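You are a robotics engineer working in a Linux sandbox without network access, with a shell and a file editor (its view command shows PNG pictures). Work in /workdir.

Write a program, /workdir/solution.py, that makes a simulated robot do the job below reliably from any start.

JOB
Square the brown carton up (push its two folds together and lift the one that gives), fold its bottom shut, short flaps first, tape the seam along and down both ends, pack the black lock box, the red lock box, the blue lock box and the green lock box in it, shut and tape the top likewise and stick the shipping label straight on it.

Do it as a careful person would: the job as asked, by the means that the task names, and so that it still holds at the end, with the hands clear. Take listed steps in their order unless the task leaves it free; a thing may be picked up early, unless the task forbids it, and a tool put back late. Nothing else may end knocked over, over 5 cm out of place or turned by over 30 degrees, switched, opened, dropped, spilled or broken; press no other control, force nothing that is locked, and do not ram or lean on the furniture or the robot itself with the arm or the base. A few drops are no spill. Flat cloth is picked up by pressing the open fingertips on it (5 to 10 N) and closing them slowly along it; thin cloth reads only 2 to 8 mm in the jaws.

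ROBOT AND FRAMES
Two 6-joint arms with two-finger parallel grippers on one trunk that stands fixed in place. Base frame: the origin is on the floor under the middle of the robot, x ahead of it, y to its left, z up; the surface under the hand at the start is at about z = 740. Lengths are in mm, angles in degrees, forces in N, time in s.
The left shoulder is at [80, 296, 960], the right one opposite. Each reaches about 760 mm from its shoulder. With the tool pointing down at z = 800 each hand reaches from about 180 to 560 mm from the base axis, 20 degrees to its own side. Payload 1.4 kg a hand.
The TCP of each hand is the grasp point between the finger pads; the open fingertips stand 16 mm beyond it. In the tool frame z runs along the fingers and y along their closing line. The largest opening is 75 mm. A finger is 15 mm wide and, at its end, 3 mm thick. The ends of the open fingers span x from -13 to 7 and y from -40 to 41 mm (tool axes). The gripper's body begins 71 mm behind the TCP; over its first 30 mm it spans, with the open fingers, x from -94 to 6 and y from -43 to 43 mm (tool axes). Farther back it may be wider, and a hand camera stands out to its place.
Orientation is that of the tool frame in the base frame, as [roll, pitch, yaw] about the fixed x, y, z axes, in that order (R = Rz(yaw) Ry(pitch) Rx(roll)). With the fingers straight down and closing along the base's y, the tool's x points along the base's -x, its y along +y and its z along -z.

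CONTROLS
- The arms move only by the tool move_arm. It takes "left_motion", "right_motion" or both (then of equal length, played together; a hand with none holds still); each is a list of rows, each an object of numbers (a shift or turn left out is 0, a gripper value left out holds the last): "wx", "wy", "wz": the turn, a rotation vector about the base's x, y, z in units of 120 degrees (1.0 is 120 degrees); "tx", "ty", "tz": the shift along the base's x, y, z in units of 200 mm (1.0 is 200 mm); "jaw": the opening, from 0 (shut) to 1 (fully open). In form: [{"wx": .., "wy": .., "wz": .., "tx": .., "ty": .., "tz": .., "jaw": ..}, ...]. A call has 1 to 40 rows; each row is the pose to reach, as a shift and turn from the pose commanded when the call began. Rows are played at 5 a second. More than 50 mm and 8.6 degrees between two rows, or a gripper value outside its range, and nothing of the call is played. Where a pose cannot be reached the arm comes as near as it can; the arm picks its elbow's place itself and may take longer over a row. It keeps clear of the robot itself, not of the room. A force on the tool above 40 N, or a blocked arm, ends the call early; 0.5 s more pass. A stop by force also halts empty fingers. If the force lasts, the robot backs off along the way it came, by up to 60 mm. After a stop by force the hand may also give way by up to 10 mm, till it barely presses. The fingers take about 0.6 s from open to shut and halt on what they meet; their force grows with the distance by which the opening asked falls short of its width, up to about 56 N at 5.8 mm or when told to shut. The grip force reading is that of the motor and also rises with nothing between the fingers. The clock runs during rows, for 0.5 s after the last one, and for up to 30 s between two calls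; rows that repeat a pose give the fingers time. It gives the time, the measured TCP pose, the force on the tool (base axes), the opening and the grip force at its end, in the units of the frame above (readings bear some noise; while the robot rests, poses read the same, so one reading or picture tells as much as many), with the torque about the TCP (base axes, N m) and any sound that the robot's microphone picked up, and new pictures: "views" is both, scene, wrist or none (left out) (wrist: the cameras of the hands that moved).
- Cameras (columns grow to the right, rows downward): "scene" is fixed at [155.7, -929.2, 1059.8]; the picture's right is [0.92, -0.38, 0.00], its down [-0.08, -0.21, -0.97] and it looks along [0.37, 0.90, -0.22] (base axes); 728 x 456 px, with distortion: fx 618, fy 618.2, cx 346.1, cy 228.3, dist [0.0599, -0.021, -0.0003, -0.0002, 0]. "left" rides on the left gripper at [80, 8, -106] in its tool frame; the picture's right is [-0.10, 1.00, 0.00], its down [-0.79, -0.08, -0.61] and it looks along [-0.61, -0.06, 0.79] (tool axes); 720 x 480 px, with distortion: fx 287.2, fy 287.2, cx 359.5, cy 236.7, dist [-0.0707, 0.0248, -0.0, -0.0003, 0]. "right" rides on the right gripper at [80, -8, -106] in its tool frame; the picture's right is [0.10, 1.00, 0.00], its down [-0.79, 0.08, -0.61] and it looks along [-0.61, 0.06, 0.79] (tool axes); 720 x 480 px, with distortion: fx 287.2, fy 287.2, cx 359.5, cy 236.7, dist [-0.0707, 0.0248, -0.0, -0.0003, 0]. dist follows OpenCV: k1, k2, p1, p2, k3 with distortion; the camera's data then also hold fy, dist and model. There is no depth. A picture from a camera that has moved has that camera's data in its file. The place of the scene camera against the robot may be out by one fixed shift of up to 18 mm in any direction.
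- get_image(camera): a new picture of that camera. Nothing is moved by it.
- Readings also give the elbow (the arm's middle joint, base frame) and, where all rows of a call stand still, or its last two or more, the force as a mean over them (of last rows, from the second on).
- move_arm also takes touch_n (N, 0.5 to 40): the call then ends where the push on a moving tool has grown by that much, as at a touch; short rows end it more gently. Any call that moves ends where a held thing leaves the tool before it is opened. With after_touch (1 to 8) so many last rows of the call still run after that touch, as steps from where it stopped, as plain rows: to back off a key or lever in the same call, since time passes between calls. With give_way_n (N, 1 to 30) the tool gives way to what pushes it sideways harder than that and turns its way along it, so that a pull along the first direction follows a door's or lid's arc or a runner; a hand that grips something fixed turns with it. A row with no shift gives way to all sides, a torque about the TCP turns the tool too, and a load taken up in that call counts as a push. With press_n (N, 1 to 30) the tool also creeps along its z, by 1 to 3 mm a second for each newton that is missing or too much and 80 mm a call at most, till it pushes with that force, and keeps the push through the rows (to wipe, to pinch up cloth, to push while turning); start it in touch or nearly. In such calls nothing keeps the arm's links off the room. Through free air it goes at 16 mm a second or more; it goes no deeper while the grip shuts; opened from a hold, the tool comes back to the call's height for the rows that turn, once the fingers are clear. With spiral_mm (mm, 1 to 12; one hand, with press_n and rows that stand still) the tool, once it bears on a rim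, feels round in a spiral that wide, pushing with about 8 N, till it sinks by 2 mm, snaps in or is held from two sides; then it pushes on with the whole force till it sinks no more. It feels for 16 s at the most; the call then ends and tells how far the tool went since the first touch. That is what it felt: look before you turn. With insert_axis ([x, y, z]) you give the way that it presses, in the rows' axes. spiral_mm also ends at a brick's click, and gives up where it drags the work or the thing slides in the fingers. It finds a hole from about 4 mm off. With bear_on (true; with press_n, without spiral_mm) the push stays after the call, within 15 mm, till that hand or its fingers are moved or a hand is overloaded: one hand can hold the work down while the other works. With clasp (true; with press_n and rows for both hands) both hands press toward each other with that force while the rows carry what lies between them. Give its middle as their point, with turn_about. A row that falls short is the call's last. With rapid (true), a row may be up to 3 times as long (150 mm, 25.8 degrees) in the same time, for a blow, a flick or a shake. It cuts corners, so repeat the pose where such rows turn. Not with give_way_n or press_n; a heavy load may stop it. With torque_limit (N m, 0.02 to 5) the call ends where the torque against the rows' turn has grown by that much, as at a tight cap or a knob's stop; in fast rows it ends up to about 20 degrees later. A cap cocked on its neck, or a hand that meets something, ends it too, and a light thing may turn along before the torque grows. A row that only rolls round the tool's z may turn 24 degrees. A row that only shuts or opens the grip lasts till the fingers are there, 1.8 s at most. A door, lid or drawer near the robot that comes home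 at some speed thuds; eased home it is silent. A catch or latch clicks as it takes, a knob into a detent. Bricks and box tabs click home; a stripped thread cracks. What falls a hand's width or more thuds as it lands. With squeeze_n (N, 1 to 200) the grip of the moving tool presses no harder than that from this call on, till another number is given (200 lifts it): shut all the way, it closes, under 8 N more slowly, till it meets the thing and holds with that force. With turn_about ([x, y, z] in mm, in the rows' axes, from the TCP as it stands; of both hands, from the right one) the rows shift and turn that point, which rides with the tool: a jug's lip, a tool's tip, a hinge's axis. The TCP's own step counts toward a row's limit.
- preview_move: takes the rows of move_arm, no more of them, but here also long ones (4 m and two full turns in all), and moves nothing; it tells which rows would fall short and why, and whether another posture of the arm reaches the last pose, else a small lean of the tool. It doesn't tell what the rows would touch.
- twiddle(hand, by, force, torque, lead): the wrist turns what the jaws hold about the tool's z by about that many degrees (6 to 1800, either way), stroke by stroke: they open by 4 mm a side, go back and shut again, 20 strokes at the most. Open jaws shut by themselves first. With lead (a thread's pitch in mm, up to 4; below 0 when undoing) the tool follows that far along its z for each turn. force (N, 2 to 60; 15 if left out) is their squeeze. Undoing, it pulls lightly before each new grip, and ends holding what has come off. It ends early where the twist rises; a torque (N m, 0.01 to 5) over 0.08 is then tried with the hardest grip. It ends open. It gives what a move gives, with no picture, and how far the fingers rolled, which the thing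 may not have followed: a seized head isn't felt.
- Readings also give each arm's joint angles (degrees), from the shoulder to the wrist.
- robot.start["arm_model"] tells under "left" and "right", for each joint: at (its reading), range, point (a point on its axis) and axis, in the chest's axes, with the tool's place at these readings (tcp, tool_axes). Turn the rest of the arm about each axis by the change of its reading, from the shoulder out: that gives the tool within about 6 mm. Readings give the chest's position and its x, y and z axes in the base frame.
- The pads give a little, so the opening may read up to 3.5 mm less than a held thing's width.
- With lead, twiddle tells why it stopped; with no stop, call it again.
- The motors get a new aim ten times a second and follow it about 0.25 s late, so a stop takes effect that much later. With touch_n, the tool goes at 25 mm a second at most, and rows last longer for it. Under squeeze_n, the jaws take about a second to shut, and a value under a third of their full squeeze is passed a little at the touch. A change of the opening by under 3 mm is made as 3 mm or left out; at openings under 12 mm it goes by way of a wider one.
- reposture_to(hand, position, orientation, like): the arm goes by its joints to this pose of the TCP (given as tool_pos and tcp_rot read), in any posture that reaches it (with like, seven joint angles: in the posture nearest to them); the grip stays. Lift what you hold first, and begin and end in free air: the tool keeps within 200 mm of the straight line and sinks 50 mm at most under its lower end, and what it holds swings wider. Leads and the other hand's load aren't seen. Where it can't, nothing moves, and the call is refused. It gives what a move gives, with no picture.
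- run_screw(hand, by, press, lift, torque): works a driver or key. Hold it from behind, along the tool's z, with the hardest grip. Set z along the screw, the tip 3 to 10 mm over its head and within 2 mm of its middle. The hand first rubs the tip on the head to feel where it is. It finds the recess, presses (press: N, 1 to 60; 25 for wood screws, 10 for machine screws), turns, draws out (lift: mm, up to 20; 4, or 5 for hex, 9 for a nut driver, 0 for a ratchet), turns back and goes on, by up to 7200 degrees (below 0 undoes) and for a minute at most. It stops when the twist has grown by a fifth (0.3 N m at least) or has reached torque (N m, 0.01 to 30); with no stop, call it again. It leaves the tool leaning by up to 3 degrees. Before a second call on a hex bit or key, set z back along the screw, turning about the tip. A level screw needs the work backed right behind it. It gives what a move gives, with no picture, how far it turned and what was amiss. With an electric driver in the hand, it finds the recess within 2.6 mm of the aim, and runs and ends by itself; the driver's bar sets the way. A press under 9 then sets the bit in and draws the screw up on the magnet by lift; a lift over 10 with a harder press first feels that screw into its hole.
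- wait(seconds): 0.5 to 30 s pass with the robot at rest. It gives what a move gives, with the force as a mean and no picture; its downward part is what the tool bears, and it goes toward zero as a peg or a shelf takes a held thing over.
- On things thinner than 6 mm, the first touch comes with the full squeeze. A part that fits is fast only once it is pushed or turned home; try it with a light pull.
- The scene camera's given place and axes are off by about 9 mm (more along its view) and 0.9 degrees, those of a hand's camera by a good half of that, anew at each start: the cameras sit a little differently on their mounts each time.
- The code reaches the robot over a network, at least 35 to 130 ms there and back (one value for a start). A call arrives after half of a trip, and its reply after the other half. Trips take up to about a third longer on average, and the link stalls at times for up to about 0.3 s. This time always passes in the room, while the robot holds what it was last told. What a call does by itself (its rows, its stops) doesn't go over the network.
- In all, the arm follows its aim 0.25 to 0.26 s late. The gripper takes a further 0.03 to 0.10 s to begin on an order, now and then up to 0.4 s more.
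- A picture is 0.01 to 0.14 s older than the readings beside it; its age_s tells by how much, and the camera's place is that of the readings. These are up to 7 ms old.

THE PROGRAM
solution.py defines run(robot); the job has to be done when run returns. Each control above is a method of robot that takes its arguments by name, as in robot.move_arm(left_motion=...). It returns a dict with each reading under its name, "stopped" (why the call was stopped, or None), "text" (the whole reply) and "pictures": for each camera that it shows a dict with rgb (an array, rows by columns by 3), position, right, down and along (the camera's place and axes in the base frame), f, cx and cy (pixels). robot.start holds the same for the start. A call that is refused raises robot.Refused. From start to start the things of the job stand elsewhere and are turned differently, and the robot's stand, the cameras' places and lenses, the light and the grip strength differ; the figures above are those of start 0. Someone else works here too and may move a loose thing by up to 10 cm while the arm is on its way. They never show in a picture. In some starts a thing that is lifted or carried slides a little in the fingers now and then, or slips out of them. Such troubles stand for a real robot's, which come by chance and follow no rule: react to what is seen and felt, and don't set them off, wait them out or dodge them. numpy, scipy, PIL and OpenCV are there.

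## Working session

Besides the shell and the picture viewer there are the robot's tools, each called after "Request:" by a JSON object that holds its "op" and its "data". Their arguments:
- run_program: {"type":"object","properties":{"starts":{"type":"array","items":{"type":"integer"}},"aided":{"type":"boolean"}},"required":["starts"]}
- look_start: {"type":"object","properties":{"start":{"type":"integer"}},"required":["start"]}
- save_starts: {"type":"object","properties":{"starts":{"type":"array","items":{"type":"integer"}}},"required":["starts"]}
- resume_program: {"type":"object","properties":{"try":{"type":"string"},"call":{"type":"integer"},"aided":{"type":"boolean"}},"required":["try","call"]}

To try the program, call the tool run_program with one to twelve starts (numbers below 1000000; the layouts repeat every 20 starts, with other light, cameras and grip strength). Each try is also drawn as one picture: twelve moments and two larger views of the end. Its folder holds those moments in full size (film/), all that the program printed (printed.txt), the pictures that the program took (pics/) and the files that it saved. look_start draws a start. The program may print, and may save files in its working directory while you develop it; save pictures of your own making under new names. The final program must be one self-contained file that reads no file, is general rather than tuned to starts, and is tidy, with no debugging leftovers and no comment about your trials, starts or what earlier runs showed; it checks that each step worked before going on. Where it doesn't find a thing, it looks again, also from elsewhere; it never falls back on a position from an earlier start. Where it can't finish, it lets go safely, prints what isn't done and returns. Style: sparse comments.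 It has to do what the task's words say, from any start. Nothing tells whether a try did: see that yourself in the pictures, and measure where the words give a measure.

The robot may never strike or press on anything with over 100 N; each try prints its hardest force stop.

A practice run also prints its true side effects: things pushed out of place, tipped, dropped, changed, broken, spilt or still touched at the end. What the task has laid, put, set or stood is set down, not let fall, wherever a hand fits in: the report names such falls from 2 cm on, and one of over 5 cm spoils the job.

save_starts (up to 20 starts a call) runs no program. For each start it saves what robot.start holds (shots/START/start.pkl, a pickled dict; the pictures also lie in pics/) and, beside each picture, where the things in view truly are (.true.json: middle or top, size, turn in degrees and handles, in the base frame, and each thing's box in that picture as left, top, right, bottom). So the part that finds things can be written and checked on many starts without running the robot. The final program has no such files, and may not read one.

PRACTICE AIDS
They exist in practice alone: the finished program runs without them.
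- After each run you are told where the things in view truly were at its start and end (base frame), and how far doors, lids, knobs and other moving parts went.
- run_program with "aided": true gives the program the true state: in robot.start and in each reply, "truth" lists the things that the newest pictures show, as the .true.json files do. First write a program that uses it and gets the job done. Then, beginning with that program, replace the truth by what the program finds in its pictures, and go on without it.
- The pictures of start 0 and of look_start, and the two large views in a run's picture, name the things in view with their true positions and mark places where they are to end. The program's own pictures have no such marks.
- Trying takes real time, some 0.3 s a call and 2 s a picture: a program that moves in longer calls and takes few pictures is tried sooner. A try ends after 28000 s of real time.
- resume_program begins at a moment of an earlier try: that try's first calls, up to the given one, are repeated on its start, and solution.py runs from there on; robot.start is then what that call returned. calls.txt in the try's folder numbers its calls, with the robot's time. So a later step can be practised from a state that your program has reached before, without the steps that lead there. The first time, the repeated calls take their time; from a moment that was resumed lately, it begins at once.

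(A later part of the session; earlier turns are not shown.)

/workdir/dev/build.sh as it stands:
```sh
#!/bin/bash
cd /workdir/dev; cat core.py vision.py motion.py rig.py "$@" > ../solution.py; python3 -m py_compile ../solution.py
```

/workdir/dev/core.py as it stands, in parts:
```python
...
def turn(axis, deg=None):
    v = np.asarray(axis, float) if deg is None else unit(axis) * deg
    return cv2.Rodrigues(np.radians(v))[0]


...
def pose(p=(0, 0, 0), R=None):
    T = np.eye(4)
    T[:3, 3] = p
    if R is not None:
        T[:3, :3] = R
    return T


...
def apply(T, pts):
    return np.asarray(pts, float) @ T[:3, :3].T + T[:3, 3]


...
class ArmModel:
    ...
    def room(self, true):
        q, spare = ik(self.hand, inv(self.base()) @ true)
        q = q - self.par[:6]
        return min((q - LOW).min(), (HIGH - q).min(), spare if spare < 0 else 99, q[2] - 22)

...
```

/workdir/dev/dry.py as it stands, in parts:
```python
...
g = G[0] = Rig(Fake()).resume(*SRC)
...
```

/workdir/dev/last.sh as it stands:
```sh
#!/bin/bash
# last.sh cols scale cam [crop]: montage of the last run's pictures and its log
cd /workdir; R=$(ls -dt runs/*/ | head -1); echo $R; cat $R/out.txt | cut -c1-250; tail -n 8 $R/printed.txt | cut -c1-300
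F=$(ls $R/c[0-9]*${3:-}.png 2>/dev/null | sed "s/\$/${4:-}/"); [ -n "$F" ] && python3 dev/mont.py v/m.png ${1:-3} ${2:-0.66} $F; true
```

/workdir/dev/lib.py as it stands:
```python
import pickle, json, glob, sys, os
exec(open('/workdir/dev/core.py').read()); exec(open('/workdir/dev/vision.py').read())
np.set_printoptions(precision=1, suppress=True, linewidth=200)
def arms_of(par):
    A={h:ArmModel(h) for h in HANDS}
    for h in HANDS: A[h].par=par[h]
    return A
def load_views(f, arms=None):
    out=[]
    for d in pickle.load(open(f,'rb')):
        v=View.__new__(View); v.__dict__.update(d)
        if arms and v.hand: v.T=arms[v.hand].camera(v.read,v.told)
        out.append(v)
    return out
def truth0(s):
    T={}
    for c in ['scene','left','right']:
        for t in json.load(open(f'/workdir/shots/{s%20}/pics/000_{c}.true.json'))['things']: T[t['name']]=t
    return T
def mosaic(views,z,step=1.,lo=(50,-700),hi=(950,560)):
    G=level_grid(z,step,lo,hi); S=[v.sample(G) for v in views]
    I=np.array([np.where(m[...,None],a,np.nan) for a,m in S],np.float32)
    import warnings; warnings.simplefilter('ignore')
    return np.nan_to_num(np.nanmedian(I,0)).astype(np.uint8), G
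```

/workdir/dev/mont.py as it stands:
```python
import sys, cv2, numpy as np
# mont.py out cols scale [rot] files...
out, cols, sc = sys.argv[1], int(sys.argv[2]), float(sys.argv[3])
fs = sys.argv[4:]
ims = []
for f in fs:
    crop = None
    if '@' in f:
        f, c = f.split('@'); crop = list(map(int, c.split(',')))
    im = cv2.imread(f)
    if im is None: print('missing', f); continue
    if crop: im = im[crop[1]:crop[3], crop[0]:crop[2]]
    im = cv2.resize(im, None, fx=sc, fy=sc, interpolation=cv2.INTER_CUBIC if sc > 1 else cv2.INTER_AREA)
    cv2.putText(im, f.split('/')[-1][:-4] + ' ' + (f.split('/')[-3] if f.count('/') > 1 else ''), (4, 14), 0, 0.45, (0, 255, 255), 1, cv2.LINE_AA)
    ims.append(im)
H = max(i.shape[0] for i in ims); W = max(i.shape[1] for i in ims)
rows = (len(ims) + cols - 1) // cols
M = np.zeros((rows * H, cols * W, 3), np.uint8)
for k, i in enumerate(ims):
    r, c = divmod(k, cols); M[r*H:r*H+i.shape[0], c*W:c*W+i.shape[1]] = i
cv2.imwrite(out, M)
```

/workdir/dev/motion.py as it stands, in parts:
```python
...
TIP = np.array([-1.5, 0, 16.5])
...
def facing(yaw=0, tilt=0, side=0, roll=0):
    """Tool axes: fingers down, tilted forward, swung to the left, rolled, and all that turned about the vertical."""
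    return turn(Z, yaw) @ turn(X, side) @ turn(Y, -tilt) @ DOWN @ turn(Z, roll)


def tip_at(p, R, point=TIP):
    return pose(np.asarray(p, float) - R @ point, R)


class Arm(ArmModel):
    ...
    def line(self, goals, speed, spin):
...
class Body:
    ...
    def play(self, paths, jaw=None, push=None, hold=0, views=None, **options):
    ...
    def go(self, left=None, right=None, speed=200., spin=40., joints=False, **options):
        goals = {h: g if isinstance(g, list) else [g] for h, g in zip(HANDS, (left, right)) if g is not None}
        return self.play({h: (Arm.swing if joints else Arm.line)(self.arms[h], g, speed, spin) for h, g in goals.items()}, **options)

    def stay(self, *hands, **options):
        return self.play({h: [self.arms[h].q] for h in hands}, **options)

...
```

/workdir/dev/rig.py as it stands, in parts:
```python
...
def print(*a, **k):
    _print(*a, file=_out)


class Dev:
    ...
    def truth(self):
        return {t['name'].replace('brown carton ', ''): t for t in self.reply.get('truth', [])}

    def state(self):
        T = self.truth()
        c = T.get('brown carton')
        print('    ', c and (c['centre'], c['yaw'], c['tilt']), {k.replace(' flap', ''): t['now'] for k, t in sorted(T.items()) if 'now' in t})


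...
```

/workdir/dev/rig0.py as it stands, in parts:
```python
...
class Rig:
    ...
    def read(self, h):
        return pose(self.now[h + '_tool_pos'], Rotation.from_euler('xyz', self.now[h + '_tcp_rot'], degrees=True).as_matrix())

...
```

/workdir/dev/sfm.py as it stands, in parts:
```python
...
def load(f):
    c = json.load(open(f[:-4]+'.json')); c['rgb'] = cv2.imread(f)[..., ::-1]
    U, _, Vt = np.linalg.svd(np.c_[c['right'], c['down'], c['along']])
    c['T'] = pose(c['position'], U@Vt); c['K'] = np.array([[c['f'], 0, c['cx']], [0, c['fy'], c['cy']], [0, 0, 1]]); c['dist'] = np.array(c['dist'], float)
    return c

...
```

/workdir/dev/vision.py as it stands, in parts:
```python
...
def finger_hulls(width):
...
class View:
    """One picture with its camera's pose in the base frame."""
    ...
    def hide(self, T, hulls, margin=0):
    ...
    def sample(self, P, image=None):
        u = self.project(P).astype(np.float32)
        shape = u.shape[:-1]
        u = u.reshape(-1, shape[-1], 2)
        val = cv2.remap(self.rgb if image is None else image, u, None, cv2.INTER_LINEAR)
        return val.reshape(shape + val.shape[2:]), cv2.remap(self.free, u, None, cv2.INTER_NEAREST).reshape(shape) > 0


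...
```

View /workdir/v/m.png

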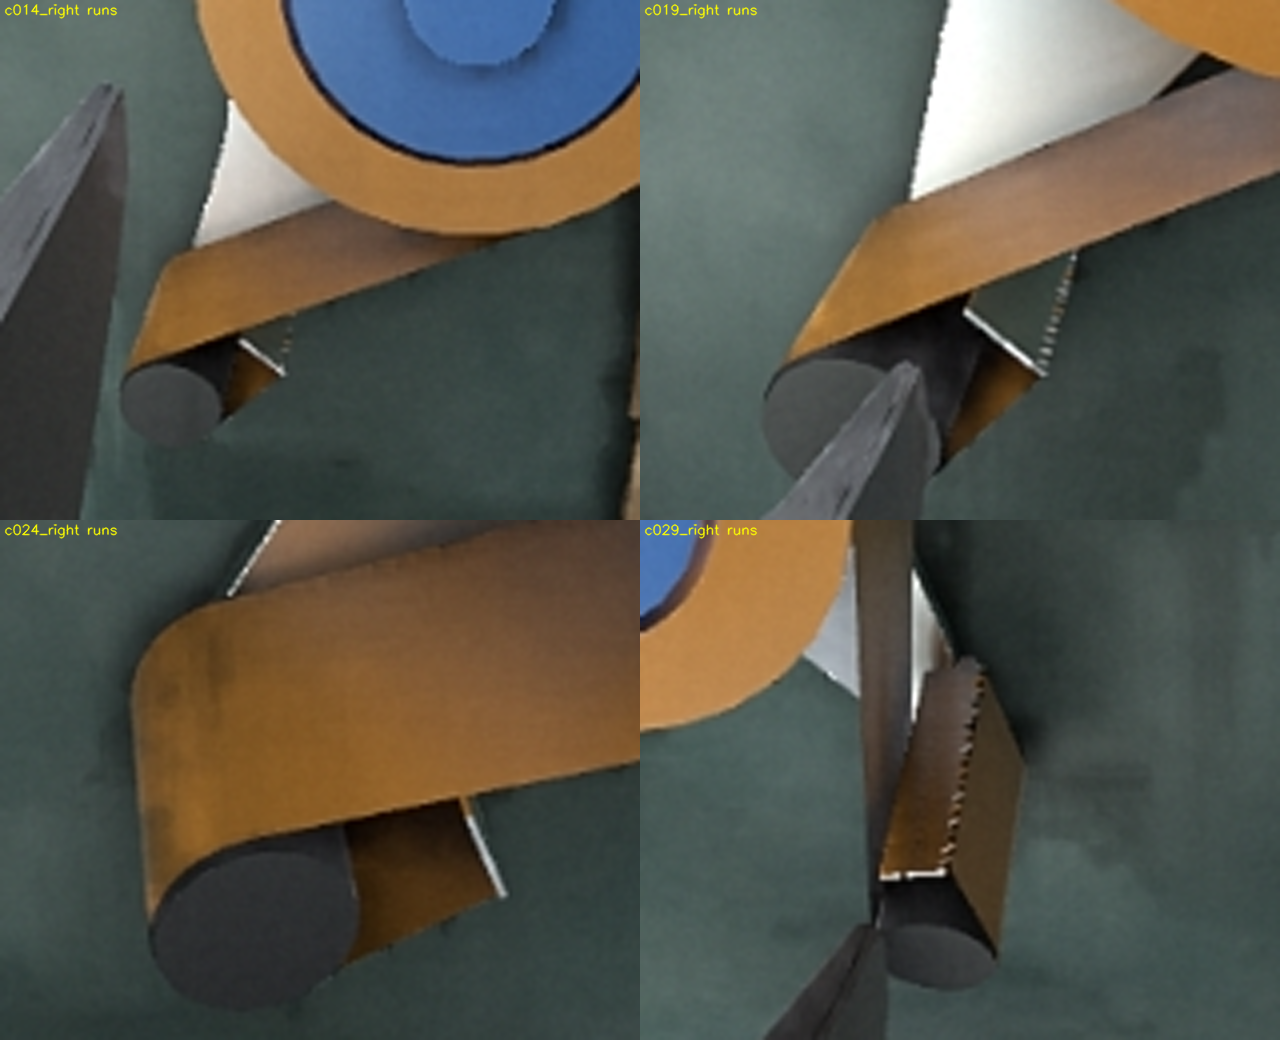

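View /workdir/v/n.png

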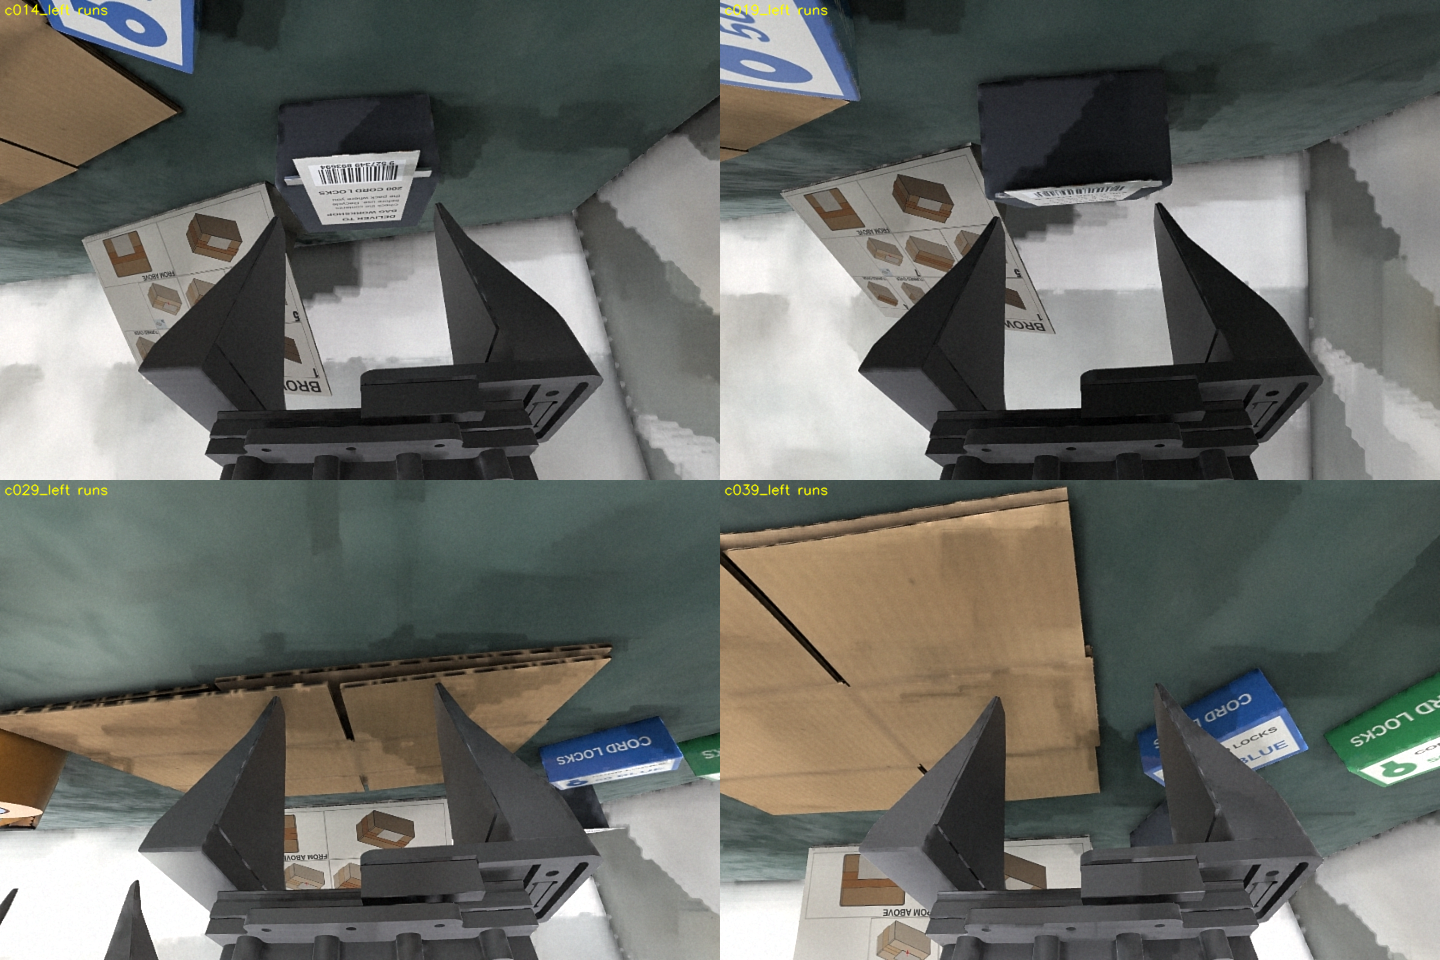

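```bash
cd /workdir; cat >> dev/lib.py <<'E'
exec(open('/workdir/dev/motion.py').read())
def shots(run):
    out={}
    for (n,h),d in pickle.load(open(f'/workdir/runs/{run}/shots.pkl','rb')).items():
        f=f'/workdir/runs/{run}/c{n:03d}_{h}.png'
        if not os.path.exists(f): continue
        v=View.__new__(View); v.__dict__.update(d)
        v.rgb=np.ascontiguousarray(cv2.imread(f)[...,::-1]); v.free=np.full(v.rgb.shape[:2],255,np.uint8)
        v.hide(v.read,finger_hulls(d['width']),7); v.free[355:]=0
        out[n,h[0]]=v
    return out
def logs(run):
    return {l['n']:l for l in pickle.load(open(f'/workdir/runs/{run}/log2.pkl','rb'))}
def plane(v,T,xr,yr,step=.25,tick=10,label=''):
    x,y=np.meshgrid(np.arange(xr[0],xr[1],step),np.arange(yr[1],yr[0],-step))
    im=v.sample(apply(T,np.dstack([x,y,0*x])))[0][...,::-1].copy()
    o=im.copy()
    for a in range(int(np.ceil(xr[0]/tick))*tick,xr[1],tick):
        u=int((a-xr[0])/step); cv2.line(o,(u,0),(u,o.shape[0]),(255,255,0),1)
    for a in range(int(np.ceil(yr[0]/tick))*tick,yr[1],tick):
        u=int((yr[1]-a)/step); cv2.line(o,(0,u),(o.shape[1],u),(255,255,0),1)
    im=cv2.addWeighted(im,.8,o,.2,0)
    for a in range(int(np.ceil(xr[0]/tick/2))*tick*2,xr[1],tick*2): cv2.putText(im,str(a),(int((a-xr[0])/step)+1,10),0,.35,(0,255,255),1)
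    for a in range(int(np.ceil(yr[0]/tick/2))*tick*2,yr[1],tick*2): cv2.putText(im,str(a),(0,int((yr[1]-a)/step)-1),0,.35,(0,255,255),1)
    cv2.putText(im,label,(30,im.shape[0]-6),0,.5,(0,255,255),1)
    return im
def sheet(ims,cols,out='/workdir/v/m.png'):
    H=max(i.shape[0] for i in ims); W=max(i.shape[1] for i in ims)
    M=np.zeros(((len(ims)+cols-1)//cols*H,cols*W,3),np.uint8)
    for k,i in enumerate(ims):
        r,c=divmod(k,cols); M[r*H:r*H+i.shape[0],c*W:c*W+i.shape[1]]=i
    cv2.imwrite(out,M)
E
python3 - <<'E'
exec(open('/workdir/dev/lib.py').read())
S=shots('007_start1')
G=lambda z: pose([391,-359,z],turn(Z,5))
sheet([plane(S[14,'r'],G(z),(-160,170),(-75,75),.33,label=str(z)) for z in (795,742)]+[np.hstack([plane(S[n,'r'],G(794),(100,170),(-75,0),.21,label=str(n)) for n in (19,24,29)])],1)
E
```

```text
(no output)
```

View /workdir/v/m.png

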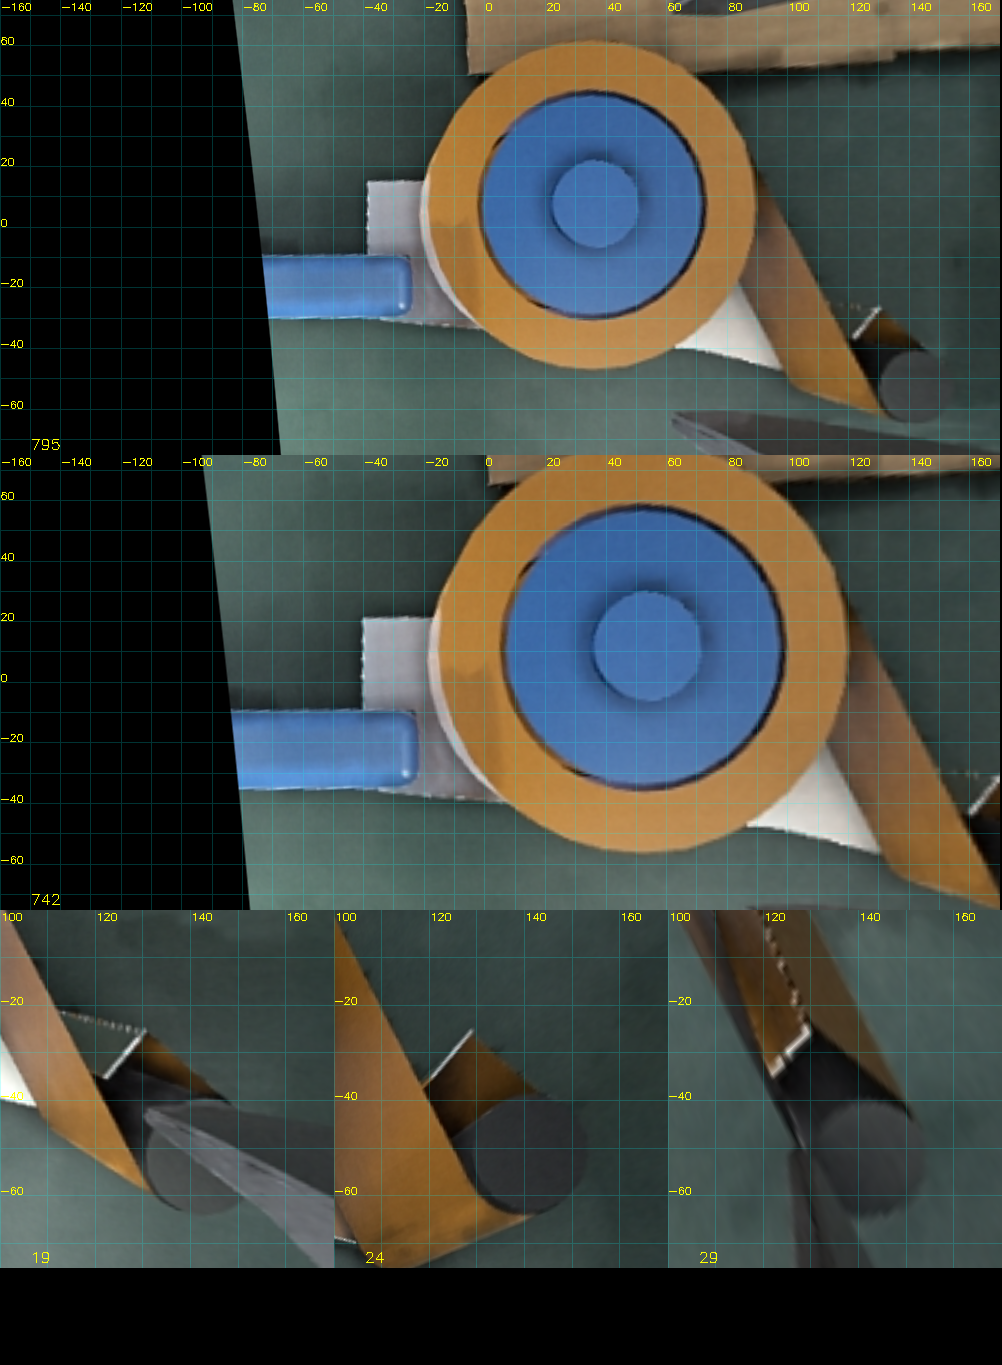

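```bash
cd /workdir; cat > dev/e3.py <<'E'


SRC = ('004_start1', 'cal1')


def main(g):
    C = pose([470, -23, 740], turn(Z, 8))   # x: toward the top flaps, y: toward fold A
    P = lambda *p: apply(C, p)
    u = C[:3, 1]
    RL, RR = facing(8, 10, -20), facing(8, 10, 17)
    g.go(left=tip_at(P(0, 120, 60), RL), right=tip_at(P(0, -272, 70), RR), jaw={'left': 0, 'right': 0}, joints=True)
    g.go(left=tip_at(P(0, 116, 0), RL), right=tip_at(P(0, -272, 3), RR), speed=80)
    g.stay('left', push={'left': -12 * Z}, hold=1); g.state()
    g.go(right=tip_at(P(0, -258, 2), RR), speed=30, push={'right': 2 * u}, hold=1); g.state()
    for F in (6, 10, 14, 18, 22, 26, 30, 34):
        ok = g.play({'left': [g.left.q] * 5, 'right': [g.right.q] * 5}, push={'left': -12 * Z - (F - 3) * u, 'right': F * u + .3 * Z}, hold=3); g.state()
        if g.truth()['left wall']['now'] > 8 or not ok or np.linalg.norm(g.right.tip - P(0, -260, 0)) > 40:
            break
    g.stay('right', hold=3, views='both'); g.state()
E
dev/build.sh e3.py
```

```text
(no output)
```

Request:
{"op": "resume_program", "data": {"try": "004_start1", "call": 9, "aided": true}}

```text
start 1: the program ran to its end; ended at 48 s after 13 calls; force stops 0; side effects: ct carton is still touched; ct carton right is still touched; picture: runs/008_start1/film.png
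truly, at the start (base frame, mm): brown carton middle [470.0, -23.0, 742.0], turned -82.0 degrees; black lock box middle [268.0, 166.0, 758.0], turned -104.0 degrees; brown carton inside top [430.0, -29.0, 818.0], turned -82.0 degrees; red lock box middle [314.0, 290.0, 758.0], turned 99.0 degrees; blue lock box middle [472.0, 174.0, 758.0], turned 136.0 degrees; green lock box middle [455.0, 325.0, 758.0], turned 154.0 degrees; shipping label middle [630.0, 228.0, 815.0], turned -102.0 degrees; brown carton left bottom flap middle [385.0, 0.0, 748.0], turned to 0.0 degrees (shut 90.0, open 0.0); brown carton front bottom flap middle [387.0, -35.0, 742.0], turned to 0.0 degrees (shut 90.0, open 0.0); brown carton left wall middle [465.0, 12.0, 748.0], turned to 2.0 degrees (shut 90.0, open 0.0); brown carton back bottom flap middle [409.0, -183.0, 751.0], turned to 0.0 degrees (shut 90.0, open 0.0); brown carton back wall middle [492.0, -171.0, 751.0], turned to 178.0 degrees (shut 90.0, open 0.0); brown carton left top flap middle [544.0, 23.0, 748.0], turned to 0.0 degrees (shut 90.0, open 0.0); brown carton front top flap middle [553.0, -11.0, 742.0], turned to 0.0 degrees (shut 90.0, open 0.0); brown carton back top flap middle [574.0, -159.0, 751.0], turned to 0.0 degrees (shut 90.0, open 0.0); blue tape gun middle [391.0, -359.0, 769.0], turned 5.0 degrees
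truly, at the end (base frame, mm): brown carton middle [469.0, -12.0, 742.0], turned -82.0 degrees; black lock box middle [268.0, 166.0, 758.0], turned -104.0 degrees; brown carton inside top [430.0, -17.0, 819.0], turned -82.0 degrees; red lock box middle [314.0, 290.0, 758.0], turned 99.0 degrees; blue lock box middle [472.0, 174.0, 758.0], turned 136.0 degrees; green lock box middle [455.0, 325.0, 758.0], turned 154.0 degrees; shipping label middle [630.0, 228.0, 815.0], turned -102.0 degrees; brown carton left wall middle [464.0, 23.0, 748.0], turned to 2.0 degrees (shut 90.0, open 0.0); brown carton left bottom flap middle [385.0, 12.0, 748.0], turned to 0.0 degrees (shut 90.0, open 0.0); blue tape gun middle [391.0, -359.0, 769.0], turned 5.0 degrees; brown carton back wall middle [490.0, -160.0, 751.0], turned to 178.0 degrees (shut 90.0, open 0.0); brown carton left top flap middle [543.0, 34.0, 748.0], turned to 0.0 degrees (shut 90.0, open 0.0); brown carton right top flap middle [574.0, -184.0, 745.0], turned to -0.0 degrees (shut 90.0, open 0.0); brown carton back bottom flap middle [407.0, -172.0, 751.0], turned to 0.0 degrees (shut 90.0, open 0.0); brown carton front bottom flap middle [386.0, -24.0, 742.0], turned to -0.0 degrees (shut 90.0, open 0.0); brown carton front top flap middle [552.0, 0.0, 742.0], turned to 0.0 degrees (shut 90.0, open 0.0)
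truly, parts that move: brown carton left bottom flap turns from 90 (shut) to 0 (open) degrees: 0 at the start, 0 to 0 on the way, 0 at the end; brown carton front bottom flap turns from 90 (shut) to 0 (open) degrees: 0 at the start, 0 to 0 on the way, -0 at the end; brown carton left wall turns from 90 (shut) to 0 (open) degrees: 2 at the start, 2 to 2 on the way, 2 at the end; brown carton back bottom flap turns from 90 (shut) to 0 (open) degrees: 0 at the start, 0 to 0 on the way, 0 at the end; brown carton back wall turns from 90 (shut) to 0 (open) degrees: 178 at the start, 178 to 178 on the way, 178 at the end; brown carton left top flap turns from 90 (shut) to 0 (open) degrees: 0 at the start, 0 to 0 on the way, 0 at the end; brown carton front top flap turns from 90 (shut) to 0 (open) degrees: 0 at the start, 0 to 0 on the way, 0 at the end; brown carton back top flap turns from 90 (shut) to 0 (open) degrees: 0 at the start, 0 to 0 on the way, 0 at the end
```

```bash
cd /workdir; sed -i "s/{k.replace(' flap', ''): t\['now'\] for k, t in sorted(T.items()) if 'now' in t})/*[''.join(w[0] for w in k.split()[:2]) + '=' + str(t['now']) for k, t in sorted(T.items()) if 'now' in t])/" dev/rig.py; dev/last.sh 3 .66 | cut -c1-200
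```

```text
runs/008_start1/
resumed 9 23.9
#10 t=25.7 (2) | l [450.9  99.4 797.9] err [-2.3  3.5 -2. ] F [ 0.6 -1.  -1.3] w 0.0 | r [ 509.5 -291.6  809.6] err [ 1.7  0.8 -0.4] F [-0.3 -0.2  0.4] w 0.0
#11 t=27.3 (3) | l [455.3  94.  740.9] err [1.5 2.1 0.9] F [ 0.3 -1.  -1.8] w 0.0 | r [ 509.2 -290.6  746.2] err [1.4 1.7 3.2] F [ 0.2 -0.2 -0.7] w 0.0
#12 t=28.5 (4) | l [453.3  95.8 737.7] err [-0.5  3.9 -2.3] F [  0.1  -0.8 -12.5] w 0.0
     ([470.0, -23.0, 742.0], -82.0, 0) {'back bottom': 0.0, 'back wall': 178.0, 'front bottom': 0.0, 'left bottom': 0.0, 'left top': 0.0, 'left wall': 2.0, 'right bottom': -0.0, 'right top': -0.0}
#13 t=29.9 (7) | l [453.3  95.8 737.6] err [-0.5  3.9 -2.4] F [  0.1  -0.8 -12.5] w 0.0 | r [ 502.6 -273.2  741.4] err [-3.3  5.2 -0.6] F [0.  1.  0.8] w 0.0
     ([470.0, -15.0, 742.0], -82.0, 0) {'back bottom': 0.0, 'back wall': 178.0, 'front bottom': 0.0, 'left bottom': 0.0, 'left top': 0.0, 'left wall': 2.0, 'right bottom': -0.0, 'right top': -0.0}
#14 t=32.1 (11) | l [453.5  94.8 738. ] err [-0.2  2.9 -2. ] F [  0.5  -3.5 -12.3] w 0.0 | r [ 502.4 -270.   741.7] err [-3.5  8.5 -0.3] F [-0.6  4.4  1.1] w 0.0
     ([469.0, -13.0, 742.0], -82.0, 0) {'back bottom': 0.0, 'back wall': 178.0, 'front bottom': 0.0, 'left bottom': 0.0, 'left top': 0.0, 'left wall': 2.0, 'right bottom': -0.0, 'right top': -0.0}
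#15 t=34.3 (15) | l [453.3  93.1 738.5] err [-0.5  1.2 -1.4] F [  1.   -7.1 -12.3] w 0.0 | r [ 501.1 -268.2  742.2] err [-4.7 10.3  0.2] F [-1.1  8.1  1. ] w 0.0
     ([469.0, -13.0, 742.0], -82.0, 0) {'back bottom': 0.0, 'back wall': 178.0, 'front bottom': 0.0, 'left bottom': 0.0, 'left top': 0.0, 'left wall': 2.0, 'right bottom': -0.0, 'right top': -0.0}
#16 t=36.5 (20) | l [453.4  92.  739.2] err [-0.4  0.1 -0.8] F [  1.6 -10.9 -12.2] w 0.0 | r [ 500.4 -266.7  742.2] err [-5.4 11.8  0.2] F [-1.8 11.8  1.4] w 0.0
     ([469.0, -13.0, 742.0], -82.0, 0) {'back bottom': 0.0, 'back wall': 178.0, 'front bottom': 0.0, 'left bottom': 0.0, 'left top': 0.0, 'left wall': 2.0, 'right bottom': -0.0, 'right top': -0.0}
#17 t=38.8 (24) | l [454.   90.6 739.5] err [ 0.2 -1.3 -0.5] F [  2.  -14.5 -11.6] w 0.0 | r [ 500.4 -265.   742.3] err [-5.4 13.5  0.3] F [-2.5 15.4  1.7] w 0.0
     ([469.0, -13.0, 742.0], -82.0, 0) {'back bottom': 0.0, 'back wall': 178.0, 'front bottom': 0.0, 'left bottom': 0.0, 'left top': 0.0, 'left wall': 2.0, 'right bottom': -0.0, 'right top': -0.0}
#18 t=41.0 (28) | l [454.5  89.5 739.9] err [ 0.7 -2.4 -0.1] F [  2.5 -18.3 -11.4] w 0.0 | r [ 499.6 -263.7  742.6] err [-6.3 14.8  0.7] F [-3.1 19.2  1.7] w 0.0
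     ([469.0, -13.0, 742.0], -82.0, 0) {'back bottom': 0.0, 'back wall': 178.0, 'front bottom': 0.0, 'left bottom': 0.0, 'left top': 0.0, 'left wall': 2.0, 'right bottom': -0.0, 'right top': -0.0}
#19 t=43.2 (33) | l [454.6  88.3 740.3] err [ 0.8 -3.6  0.3] F [  2.9 -21.9 -10.9] w 0.0 | r [ 499.3 -262.1  743. ] err [-6.6 16.4  1. ] F [-3.8 22.9  2. ] w 0.0
     ([469.0, -13.0, 742.0], -82.0, 0) {'back bottom': 0.0, 'back wall': 178.0, 'front bottom': 0.0, 'left bottom': 0.0, 'left top': 0.0, 'left wall': 2.0, 'right bottom': -0.0, 'right top': -0.0}
#20 t=45.4 (37) | l [455.1  87.  740.9] err [ 1.3 -4.9  1. ] F [  3.5 -25.8 -10.8] w 0.0 | r [ 498.8 -260.7  743.2] err [-7.1 17.8  1.2] F [-4.5 26.6  2.2] w 0.0
     ([469.0, -13.0, 742.0], -82.0, 0) {'back bottom': 0.0, 'back wall': 178.0, 'front bottom': -0.0, 'left bottom': 0.0, 'left top': 0.0, 'left wall': 2.0, 'right bottom': -0.0, 'right top': -0.0}
#21 t=47.1 (40) | l [451.6  96.3 741.5] err [-2.1  4.4  1.5] F [  4.6 -31.2 -11.4] w 0.0 | r [ 501.9 -270.5  740.9] err [-3.9  8.  -1.1] F [-5.4 31.8  5.6] w 0.0 stopped: stopped in row 6 (right hand)
     ([469.0, -13.0, 742.0], -82.0, 0) {'back bottom': 0.0, 'back wall': 178.0, 'front bottom': -0.0, 'left bottom': 0.0, 'left top': 0.0, 'left wall': 2.0, 'right bottom': -0.0, 'right top': -0.0}
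#22 t=48.5 (44) | l [451.9  95.8 741.7] err [ 0.3 -0.5  0.2] F [-0.   0.  -0.4] w 0.0 | r [ 502.1 -269.9  742.2] err [0.1 0.6 1.3] F [-0.   0.1 -2.3] w 0.0 stops so far: 1
     ([469.0, -12.0, 742.0], -82.0, 0) {'back bottom': 0.0, 'back wall': 178.0, 'front bottom': -0.0, 'front top': 0.0, 'left bottom': 0.0, 'left top': 0.0, 'left wall': 2.0, 'right top': -0.0}
```

```bash
cd /workdir; cat > dev/e4.py <<'E'


SRC = ('004_start1', 'cal1')


def main(g):
    C = pose([470, -23, 740], turn(Z, 8))   # x: toward the top flaps, y: toward fold A
    P = lambda *p: apply(C, p)
    best = lambda arm, p, *a: max((facing(*a, r) for r in (90, -90)), key=lambda R: arm.room(tip_at(p, R)))
    RL, RR = best(g.left, P(-125, 20, 5), 8, 25, -10), best(g.right, P(-125, -190, 5), 8, 45, 8)
    print(RL, RR)
    g.right.point = low = TIP + [0, -np.sign(RR[2, 1]) * 21.5, 0]
    L = lambda *p: tip_at(P(*p), RL)
    R = lambda *p: tip_at(P(*p), RR, low)
    g.go(left=L(-135, 20, 60), right=R(-140, -190, 60), jaw={'left': 0, 'right': 40}, joints=True)
    g.go(left=L(-135, 20, 6), right=R(-140, -190, 1), speed=80); g.state()
    g.go(left=L(-115, 20, 6), speed=25, views='wrist'); g.state()
    g.go(left=L(-115, 20, 3), push={'left': -10 * Z}, speed=5); g.state()
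    g.go(right=R(-113, -190, 1), speed=25, views='both'); g.state()
    for a in (6, 12, 20, 30, 20, 10, 2):
        c, s = np.cos(np.radians(a)), np.sin(np.radians(a))
        g.go(right=R(-113, -190 + 150 * (1 - c), 150 * s + 1), speed=30, hold=2, views='both' if a in (12, 30, 2) else None); g.state()
E
dev/build.sh e4.py; python3 dev/dry.py 9
```

```text
resumed 9 23.9
[[-0.1  0.9  0.4]
 [ 1.   0.2 -0.1]
 [-0.2  0.4 -0.9]] [[-0.1  0.7  0.7]
 [ 1.   0.   0.2]
 [ 0.1  0.7 -0.7]]
#21 t=45.5 (0) | l [353.3 -19.1 743. ] err [ 0. -0.  0.] F [  0.  -0. -10.] w 0.0 | r [ 384.5 -226.8  746.2] err [0. 0. 0.] F [ 0.  0. -0.] w 0.0
     ([470.0, -23.0, 742.0], -82.0, 0) bb=0.0 bw=178.0 fb=0.0 lb=0.0 lw=2.0 rb=-0.0 rt=-0.0
```

Request:
{"op": "resume_program", "data": {"try": "004_start1", "call": 9, "aided": true}}

```text
start 1: the program ran to its end; ended at 46 s after 12 calls; force stops 1, the hardest at 40 N; side effects: ct carton back bottom is still touched; picture: runs/009_start1/film.png
truly, at the start (base frame, mm): brown carton middle [470.0, -23.0, 742.0], turned -82.0 degrees; black lock box middle [268.0, 166.0, 758.0], turned -104.0 degrees; brown carton inside top [430.0, -29.0, 818.0], turned -82.0 degrees; red lock box middle [314.0, 290.0, 758.0], turned 99.0 degrees; blue lock box middle [472.0, 174.0, 758.0], turned 136.0 degrees; green lock box middle [455.0, 325.0, 758.0], turned 154.0 degrees; shipping label middle [630.0, 228.0, 815.0], turned -102.0 degrees; brown carton left bottom flap middle [385.0, 0.0, 748.0], turned to 0.0 degrees (shut 90.0, open 0.0); brown carton front bottom flap middle [387.0, -35.0, 742.0], turned to 0.0 degrees (shut 90.0, open 0.0); brown carton left wall middle [465.0, 12.0, 748.0], turned to 2.0 degrees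 (shut 90.0, open 0.0); brown carton back bottom flap middle [409.0, -183.0, 751.0], turned to 0.0 degrees (shut 90.0, open 0.0); brown carton back wall middle [492.0, -171.0, 751.0], turned to 178.0 degrees (shut 90.0, open 0.0); brown carton left top flap middle [544.0, 23.0, 748.0], turned to 0.0 degrees (shut 90.0, open 0.0); brown carton front top flap middle [553.0, -11.0, 742.0], turned to 0.0 degrees (shut 90.0, open 0.0); brown carton back top flap middle [574.0, -159.0, 751.0], turned to 0.0 degrees (shut 90.0, open 0.0); blue tape gun middle [391.0, -359.0, 769.0], turned 5.0 degrees
truly, at the end (base frame, mm): black lock box middle [268.0, 166.0, 758.0], turned -104.0 degrees; brown carton inside top [436.0, -28.0, 819.0], turned -81.0 degrees; blue lock box middle [472.0, 174.0, 758.0], turned 136.0 degrees; green lock box middle [455.0, 325.0, 758.0], turned 154.0 degrees; shipping label middle [630.0, 228.0, 815.0], turned -102.0 degrees; brown carton right bottom flap middle [426.0, -217.0, 744.0], turned to -0.1 degrees (shut 90.0, open 0.0); brown carton left bottom flap middle [391.0, 0.0, 748.0], turned to 0.1 degrees (shut 90.0, open 0.0); brown carton front bottom flap middle [393.0, -35.0, 742.0], turned to -0.0 degrees (shut 90.0, open 0.0); brown carton back bottom flap middle [417.0, -183.0, 750.0], turned to 0.5 degrees (shut 90.0, open 0.0); brown carton back wall middle [499.0, -170.0, 751.0], turned to 178.0 degrees (shut 90.0, open 0.0); brown carton left wall middle [470.0, 13.0, 749.0], turned to 2.0 degrees (shut 90.0, open 0.0); blue tape gun middle [391.0, -359.0, 769.0], turned 5.0 degrees; brown carton right top flap middle [584.0, -191.0, 744.0], turned to -0.0 degrees (shut 90.0, open 0.0); brown carton back top flap middle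 [582.0, -156.0, 751.0], turned to 0.0 degrees (shut 90.0, open 0.0); brown carton left top flap middle [549.0, 26.0, 749.0], turned to 0.0 degrees (shut 90.0, open 0.0); brown carton front top flap middle [558.0, -8.0, 742.0], turned to 0.0 degrees (shut 90.0, open 0.0)
truly, parts that move: brown carton left bottom flap turns from 90 (shut) to 0 (open) degrees: 0 at the start, 0 to 0.1 on the way, 0.1 at the end; brown carton front bottom flap turns from 90 (shut) to 0 (open) degrees: 0 at the start, 0 to 0 on the way, -0 at the end; brown carton left wall turns from 90 (shut) to 0 (open) degrees: 2 at the start, 2 to 2 on the way, 2 at the end; brown carton back bottom flap turns from 90 (shut) to 0 (open) degrees: 0 at the start, 0 to 0.5 on the way, 0.5 at the end; brown carton back wall turns from 90 (shut) to 0 (open) degrees: 178 at the start, 178 to 178 on the way, 178 at the end; brown carton left top flap turns from 90 (shut) to 0 (open) degrees: 0 at the start, 0 to 0 on the way, 0 at the end; brown carton front top flap turns from 90 (shut) to 0 (open) degrees: 0 at the start, 0 to 0 on the way, 0 at the end; brown carton back top flap turns from 90 (shut) to 0 (open) degrees: 0 at the start, 0 to 0 on the way, 0 at the end
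```

```bash
cd /workdir; dev/last.sh 3 .6 | cut -c1-200 | tail -n +6
```

```text
 [ 1.   0.   0.2]
 [ 0.1  0.7 -0.7]]
#10 t=26.8 (2) | l [335.2 -21.1 801.1] err [1.7 0.8 1.1] F [-0.5 -0.2  0.5] w 0.0 | r [ 357.7 -230.5  799.1] err [-0.   0.1 -0.8] F [ 0.   0.2 -0.8] w 40.0
#11 t=28.2 (4) | l [334.7 -19.7 746.6] err [1.2 2.2 0.6] F [-0.5 -0.2  0.5] w 0.0 | r [ 359.3 -230.1  742.3] err [1.5 0.6 1.3] F [-1.  -0.9  1.9] w 40.0
     ([470.0, -23.0, 742.0], -82.0, 0) bb=0.0 bw=178.0 fb=0.0 lb=0.0 lt=0.0 lw=2.0 rb=-0.0 rt=-0.0
#12 t=29.8 (7) | l [353.3 -20.8 746.4] err [-0.  -1.6  0.4] F [ 0.3  0.2 -0.8] w 0.0
     None bb=0.0 bw=178.0 fb=0.0 ft=0.0 lb=0.0 lt=0.0 lw=2.0 rb=-0.0 rt=-0.0
#13 t=31.1 (9) | l [350.4 -21.3 741.7] err [-2.9 -2.1 -1.3] F [ 0.4  0.3 -9.4] w 0.0
     None bb=0.0 bw=178.0 fb=-0.0 ft=0.0 lb=0.1 lt=0.0 lw=2.0 rb=-0.0 rt=-0.0
#14 t=33.1 (13) | l [354.6 -22.2 744.9] err [ 1.3 -3.   2. ] F [  0.4  -0.  -11. ] w 0.0 | r [ 363.  -228.5  742.5] err [-21.5  -1.7   1.5] F [ 16.   10.5 -21.1] w 40.0 stopped: stopped in row 6 (righ
     None bb=0.0 bt=0.0 bw=178.0 fb=-0.0 ft=0.0 lb=0.1 lt=0.0 lw=2.0 rb=-0.0 rt=-0.0
#15 t=35.1 (15) | l [354.1 -22.4 744.6] err [ 0.8 -3.2  1.7] F [  0.5  -0.  -10.9] w 0.0 | r [ 385.8 -226.6  755.7] err [ 1.4 -0.5 -1. ] F [-1.2 -0.8  2.3] w 40.0 stops so far: 1, the hardest at 40 N
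     None bb=0.0 bt=0.0 bw=178.0 fb=-0.0 ft=0.0 lb=0.1 lt=0.0 lw=2.0 rb=-0.0 rt=-0.0
#16 t=36.7 (17) | l [354.1 -22.4 744.6] err [ 0.8 -3.2  1.7] F [  0.5  -0.  -10.9] w 0.0 | r [ 387.3 -223.6  771. ] err [ 3.2  0.1 -1.2] F [-3.2 -1.7  3.2] w 40.0 stops so far: 1, the hardest at 40 N
     None bb=0.0 bt=0.0 bw=178.0 fb=-0.0 ft=0.0 lb=0.1 lt=0.0 lw=2.0 rb=-0.0 rt=-0.0
#17 t=38.6 (19) | l [354.1 -22.4 744.5] err [ 0.8 -3.2  1.6] F [  0.5  -0.  -10.9] w 0.0 | r [ 383.6 -218.5  791. ] err [ 0.3 -0.5 -1.2] F [-1.  -0.6  1.8] w 40.0 stops so far: 1, the hardest at 40 N
     None bb=0.0 bt=0.0 bw=178.0 fb=-0.0 ft=0.0 lb=0.1 lt=0.0 lw=2.0 rb=-0.0 rt=-0.0
#18 t=40.2 (21) | l [354.  -22.3 744.5] err [ 0.7 -3.1  1.6] F [  0.5   0.  -10.9] w 0.0 | r [ 382.9 -209.7  807.7] err [ 1.2 -2.7 -8.3] F [-2.3 -0.5  1.2] w 40.0 right hand out of reach, approached a
     None bb=0.0 bw=178.0 fb=-0.0 ft=0.0 lb=0.1 lt=0.0 lw=2.0 rb=-0.0 rt=-0.0
#19 t=41.9 (23) | l [354.  -22.3 744.4] err [ 0.7 -3.1  1.5] F [  0.5   0.  -10.8] w 0.0 | r [ 386.1 -218.5  795.5] err [ 2.9 -0.6  3.3] F [-0.6 -0.1  0.6] w 40.0 stops so far: 1, the hardest at 40 N
     None bb=0.0 bt=0.0 bw=178.0 fb=-0.0 lb=0.1 lt=0.0 lw=2.0 rb=-0.0 rt=-0.0
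#20 t=43.9 (24) | l [354.  -22.3 744.4] err [ 0.7 -3.1  1.5] F [  0.5   0.  -10.8] w 0.0 | r [ 386.6 -224.1  770.4] err [2.4 0.6 3.4] F [-1.8 -1.2  2.4] w 40.0 stops so far: 1, the hardest at 40 N
     None bb=0.0 bt=0.0 bw=178.0 fb=-0.0 lb=0.1 lt=0.0 lw=2.0 rb=-0.0 rt=-0.0
#21 t=45.6 (28) | l [354.  -22.3 744.4] err [ 0.7 -3.1  1.5] F [  0.5   0.  -10.8] w 0.0 | r [ 390.4 -225.5  753.5] err [5.9 1.3 7.3] F [-1.  -0.7  0.4] w 40.0 stops so far: 1, the hardest at 40 N
     None bb=0.5 bt=0.0 bw=178.0 fb=-0.0 ft=0.0 lb=0.1 lt=0.0 lw=2.0 rb=-0.1 rt=-0.0
```

View /workdir/v/m.png

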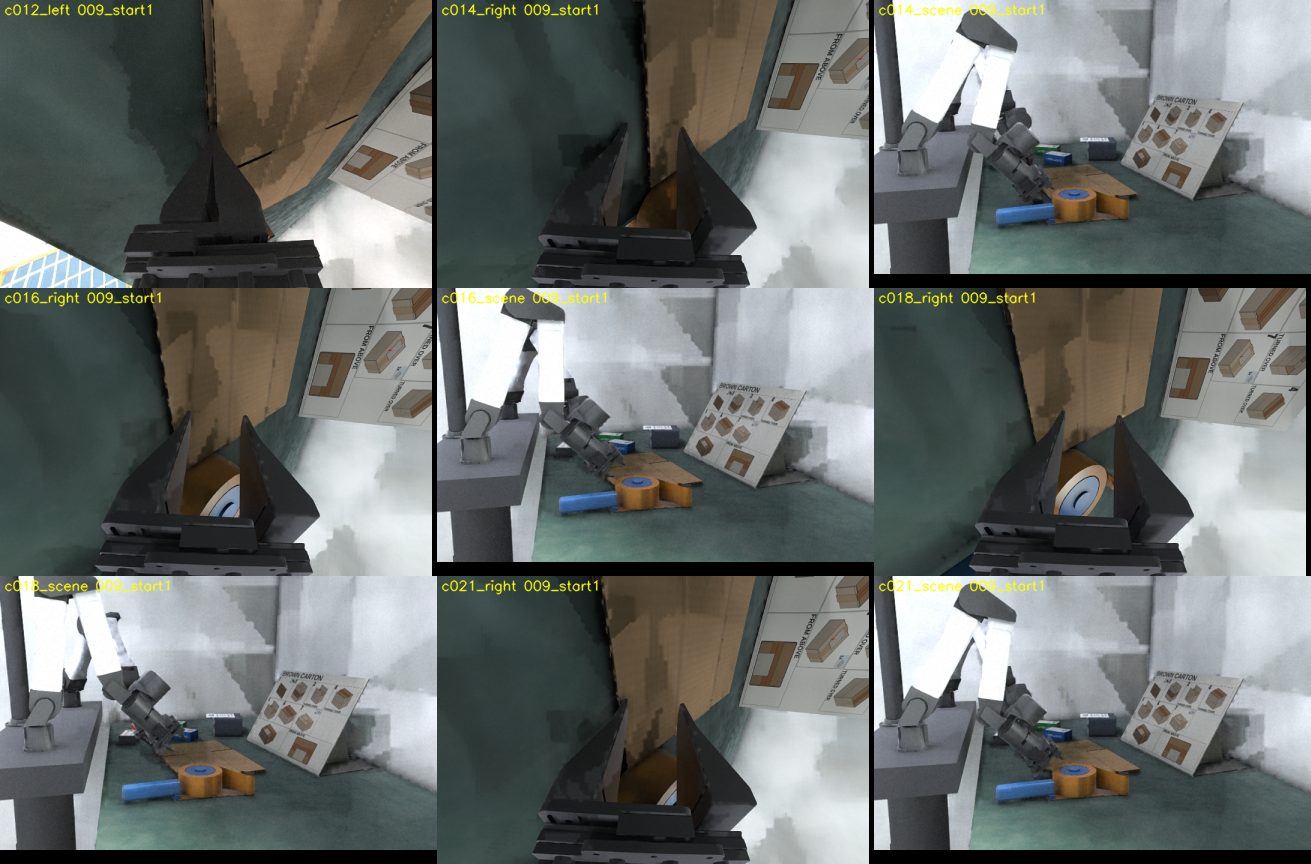

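```bash
cd /workdir; cat > dev/lay.py <<'E'
exec(open('/workdir/dev/lib.py').read())
ims=[]
for s in range(20):
    T=truth0(s); k=.3
    im=np.full((int(900*k),int(1300*k),3),255,np.uint8)
    px=lambda P: np.c_[(600-P[:,1])*k,(900-P[:,0])*k].astype(np.int32)
    for x in range(0,900,100): cv2.polylines(im,[px(np.array([[x,600],[x,-700]]))],0,(225,)*3)
    for y in range(-700,600,100): cv2.polylines(im,[px(np.array([[0,y],[900,y]]))],0,(225,)*3 if y else (150,)*3)
    def rect(c,yaw,x0,x1,y0,y1,col):
        F=pose(c,turn(Z,yaw)); cv2.fillPoly(im,[px(apply(F,[[x0,y0,0],[x1,y0,0],[x1,y1,0],[x0,y1,0]]))],col)
    for h in (300,-300): cv2.circle(im,tuple(px(np.array([[60,h]]))[0].tolist()),int(485*k),(200,200,255))
    rect([0,0,0],0,0,130,-400,400,(120,)*3)
    for n,t in T.items():
        if n=='brown carton': rect(t['centre'],t['yaw'],-110,260,-121,121,(120,170,210))
        elif 'lock box' in n and 'centre' in t and 'goal' not in n: rect(t['centre'],t['yaw'],-47,47,-28,28,{'bla':(0,0,0),'red':(0,0,220),'blu':(220,60,0),'gre':(0,150,0)}[n[:3]])
        elif 'label' in n: rect(t['centre'],t['yaw'],-60,60,-22,96,(90,)*3); rect(t['centre'],t['yaw'],-38,38,-57,57,(220,220,220))
        elif 'gun' in n:
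            F=pose(t['centre'],turn(Z,t['yaw'])); rect(t['centre'],t['yaw'],-153,0,-31,-8,(255,100,0)); rect(t['centre'],t['yaw'],60,153,-63,-30,(0,120,255))
            cv2.circle(im,tuple(px(apply(F,[[35,7,0]]))[0].tolist()),int(54*k),(0,120,255),-1)
        elif 'carton' not in n and 'size' in t: rect(t['centre'],t['yaw'],-t['size'][0]/2,t['size'][0]/2,-t['size'][1]/2,t['size'][1]/2,(200,100,200)); 
    cv2.putText(im,str(s),(4,16),0,.6,(0,0,0),2); cv2.rectangle(im,(0,0),im.shape[1::-1],(0,0,0))
    ims.append(im)
sheet(ims,4)
E
python3 dev/lay.py
```

```text
(no output)
```

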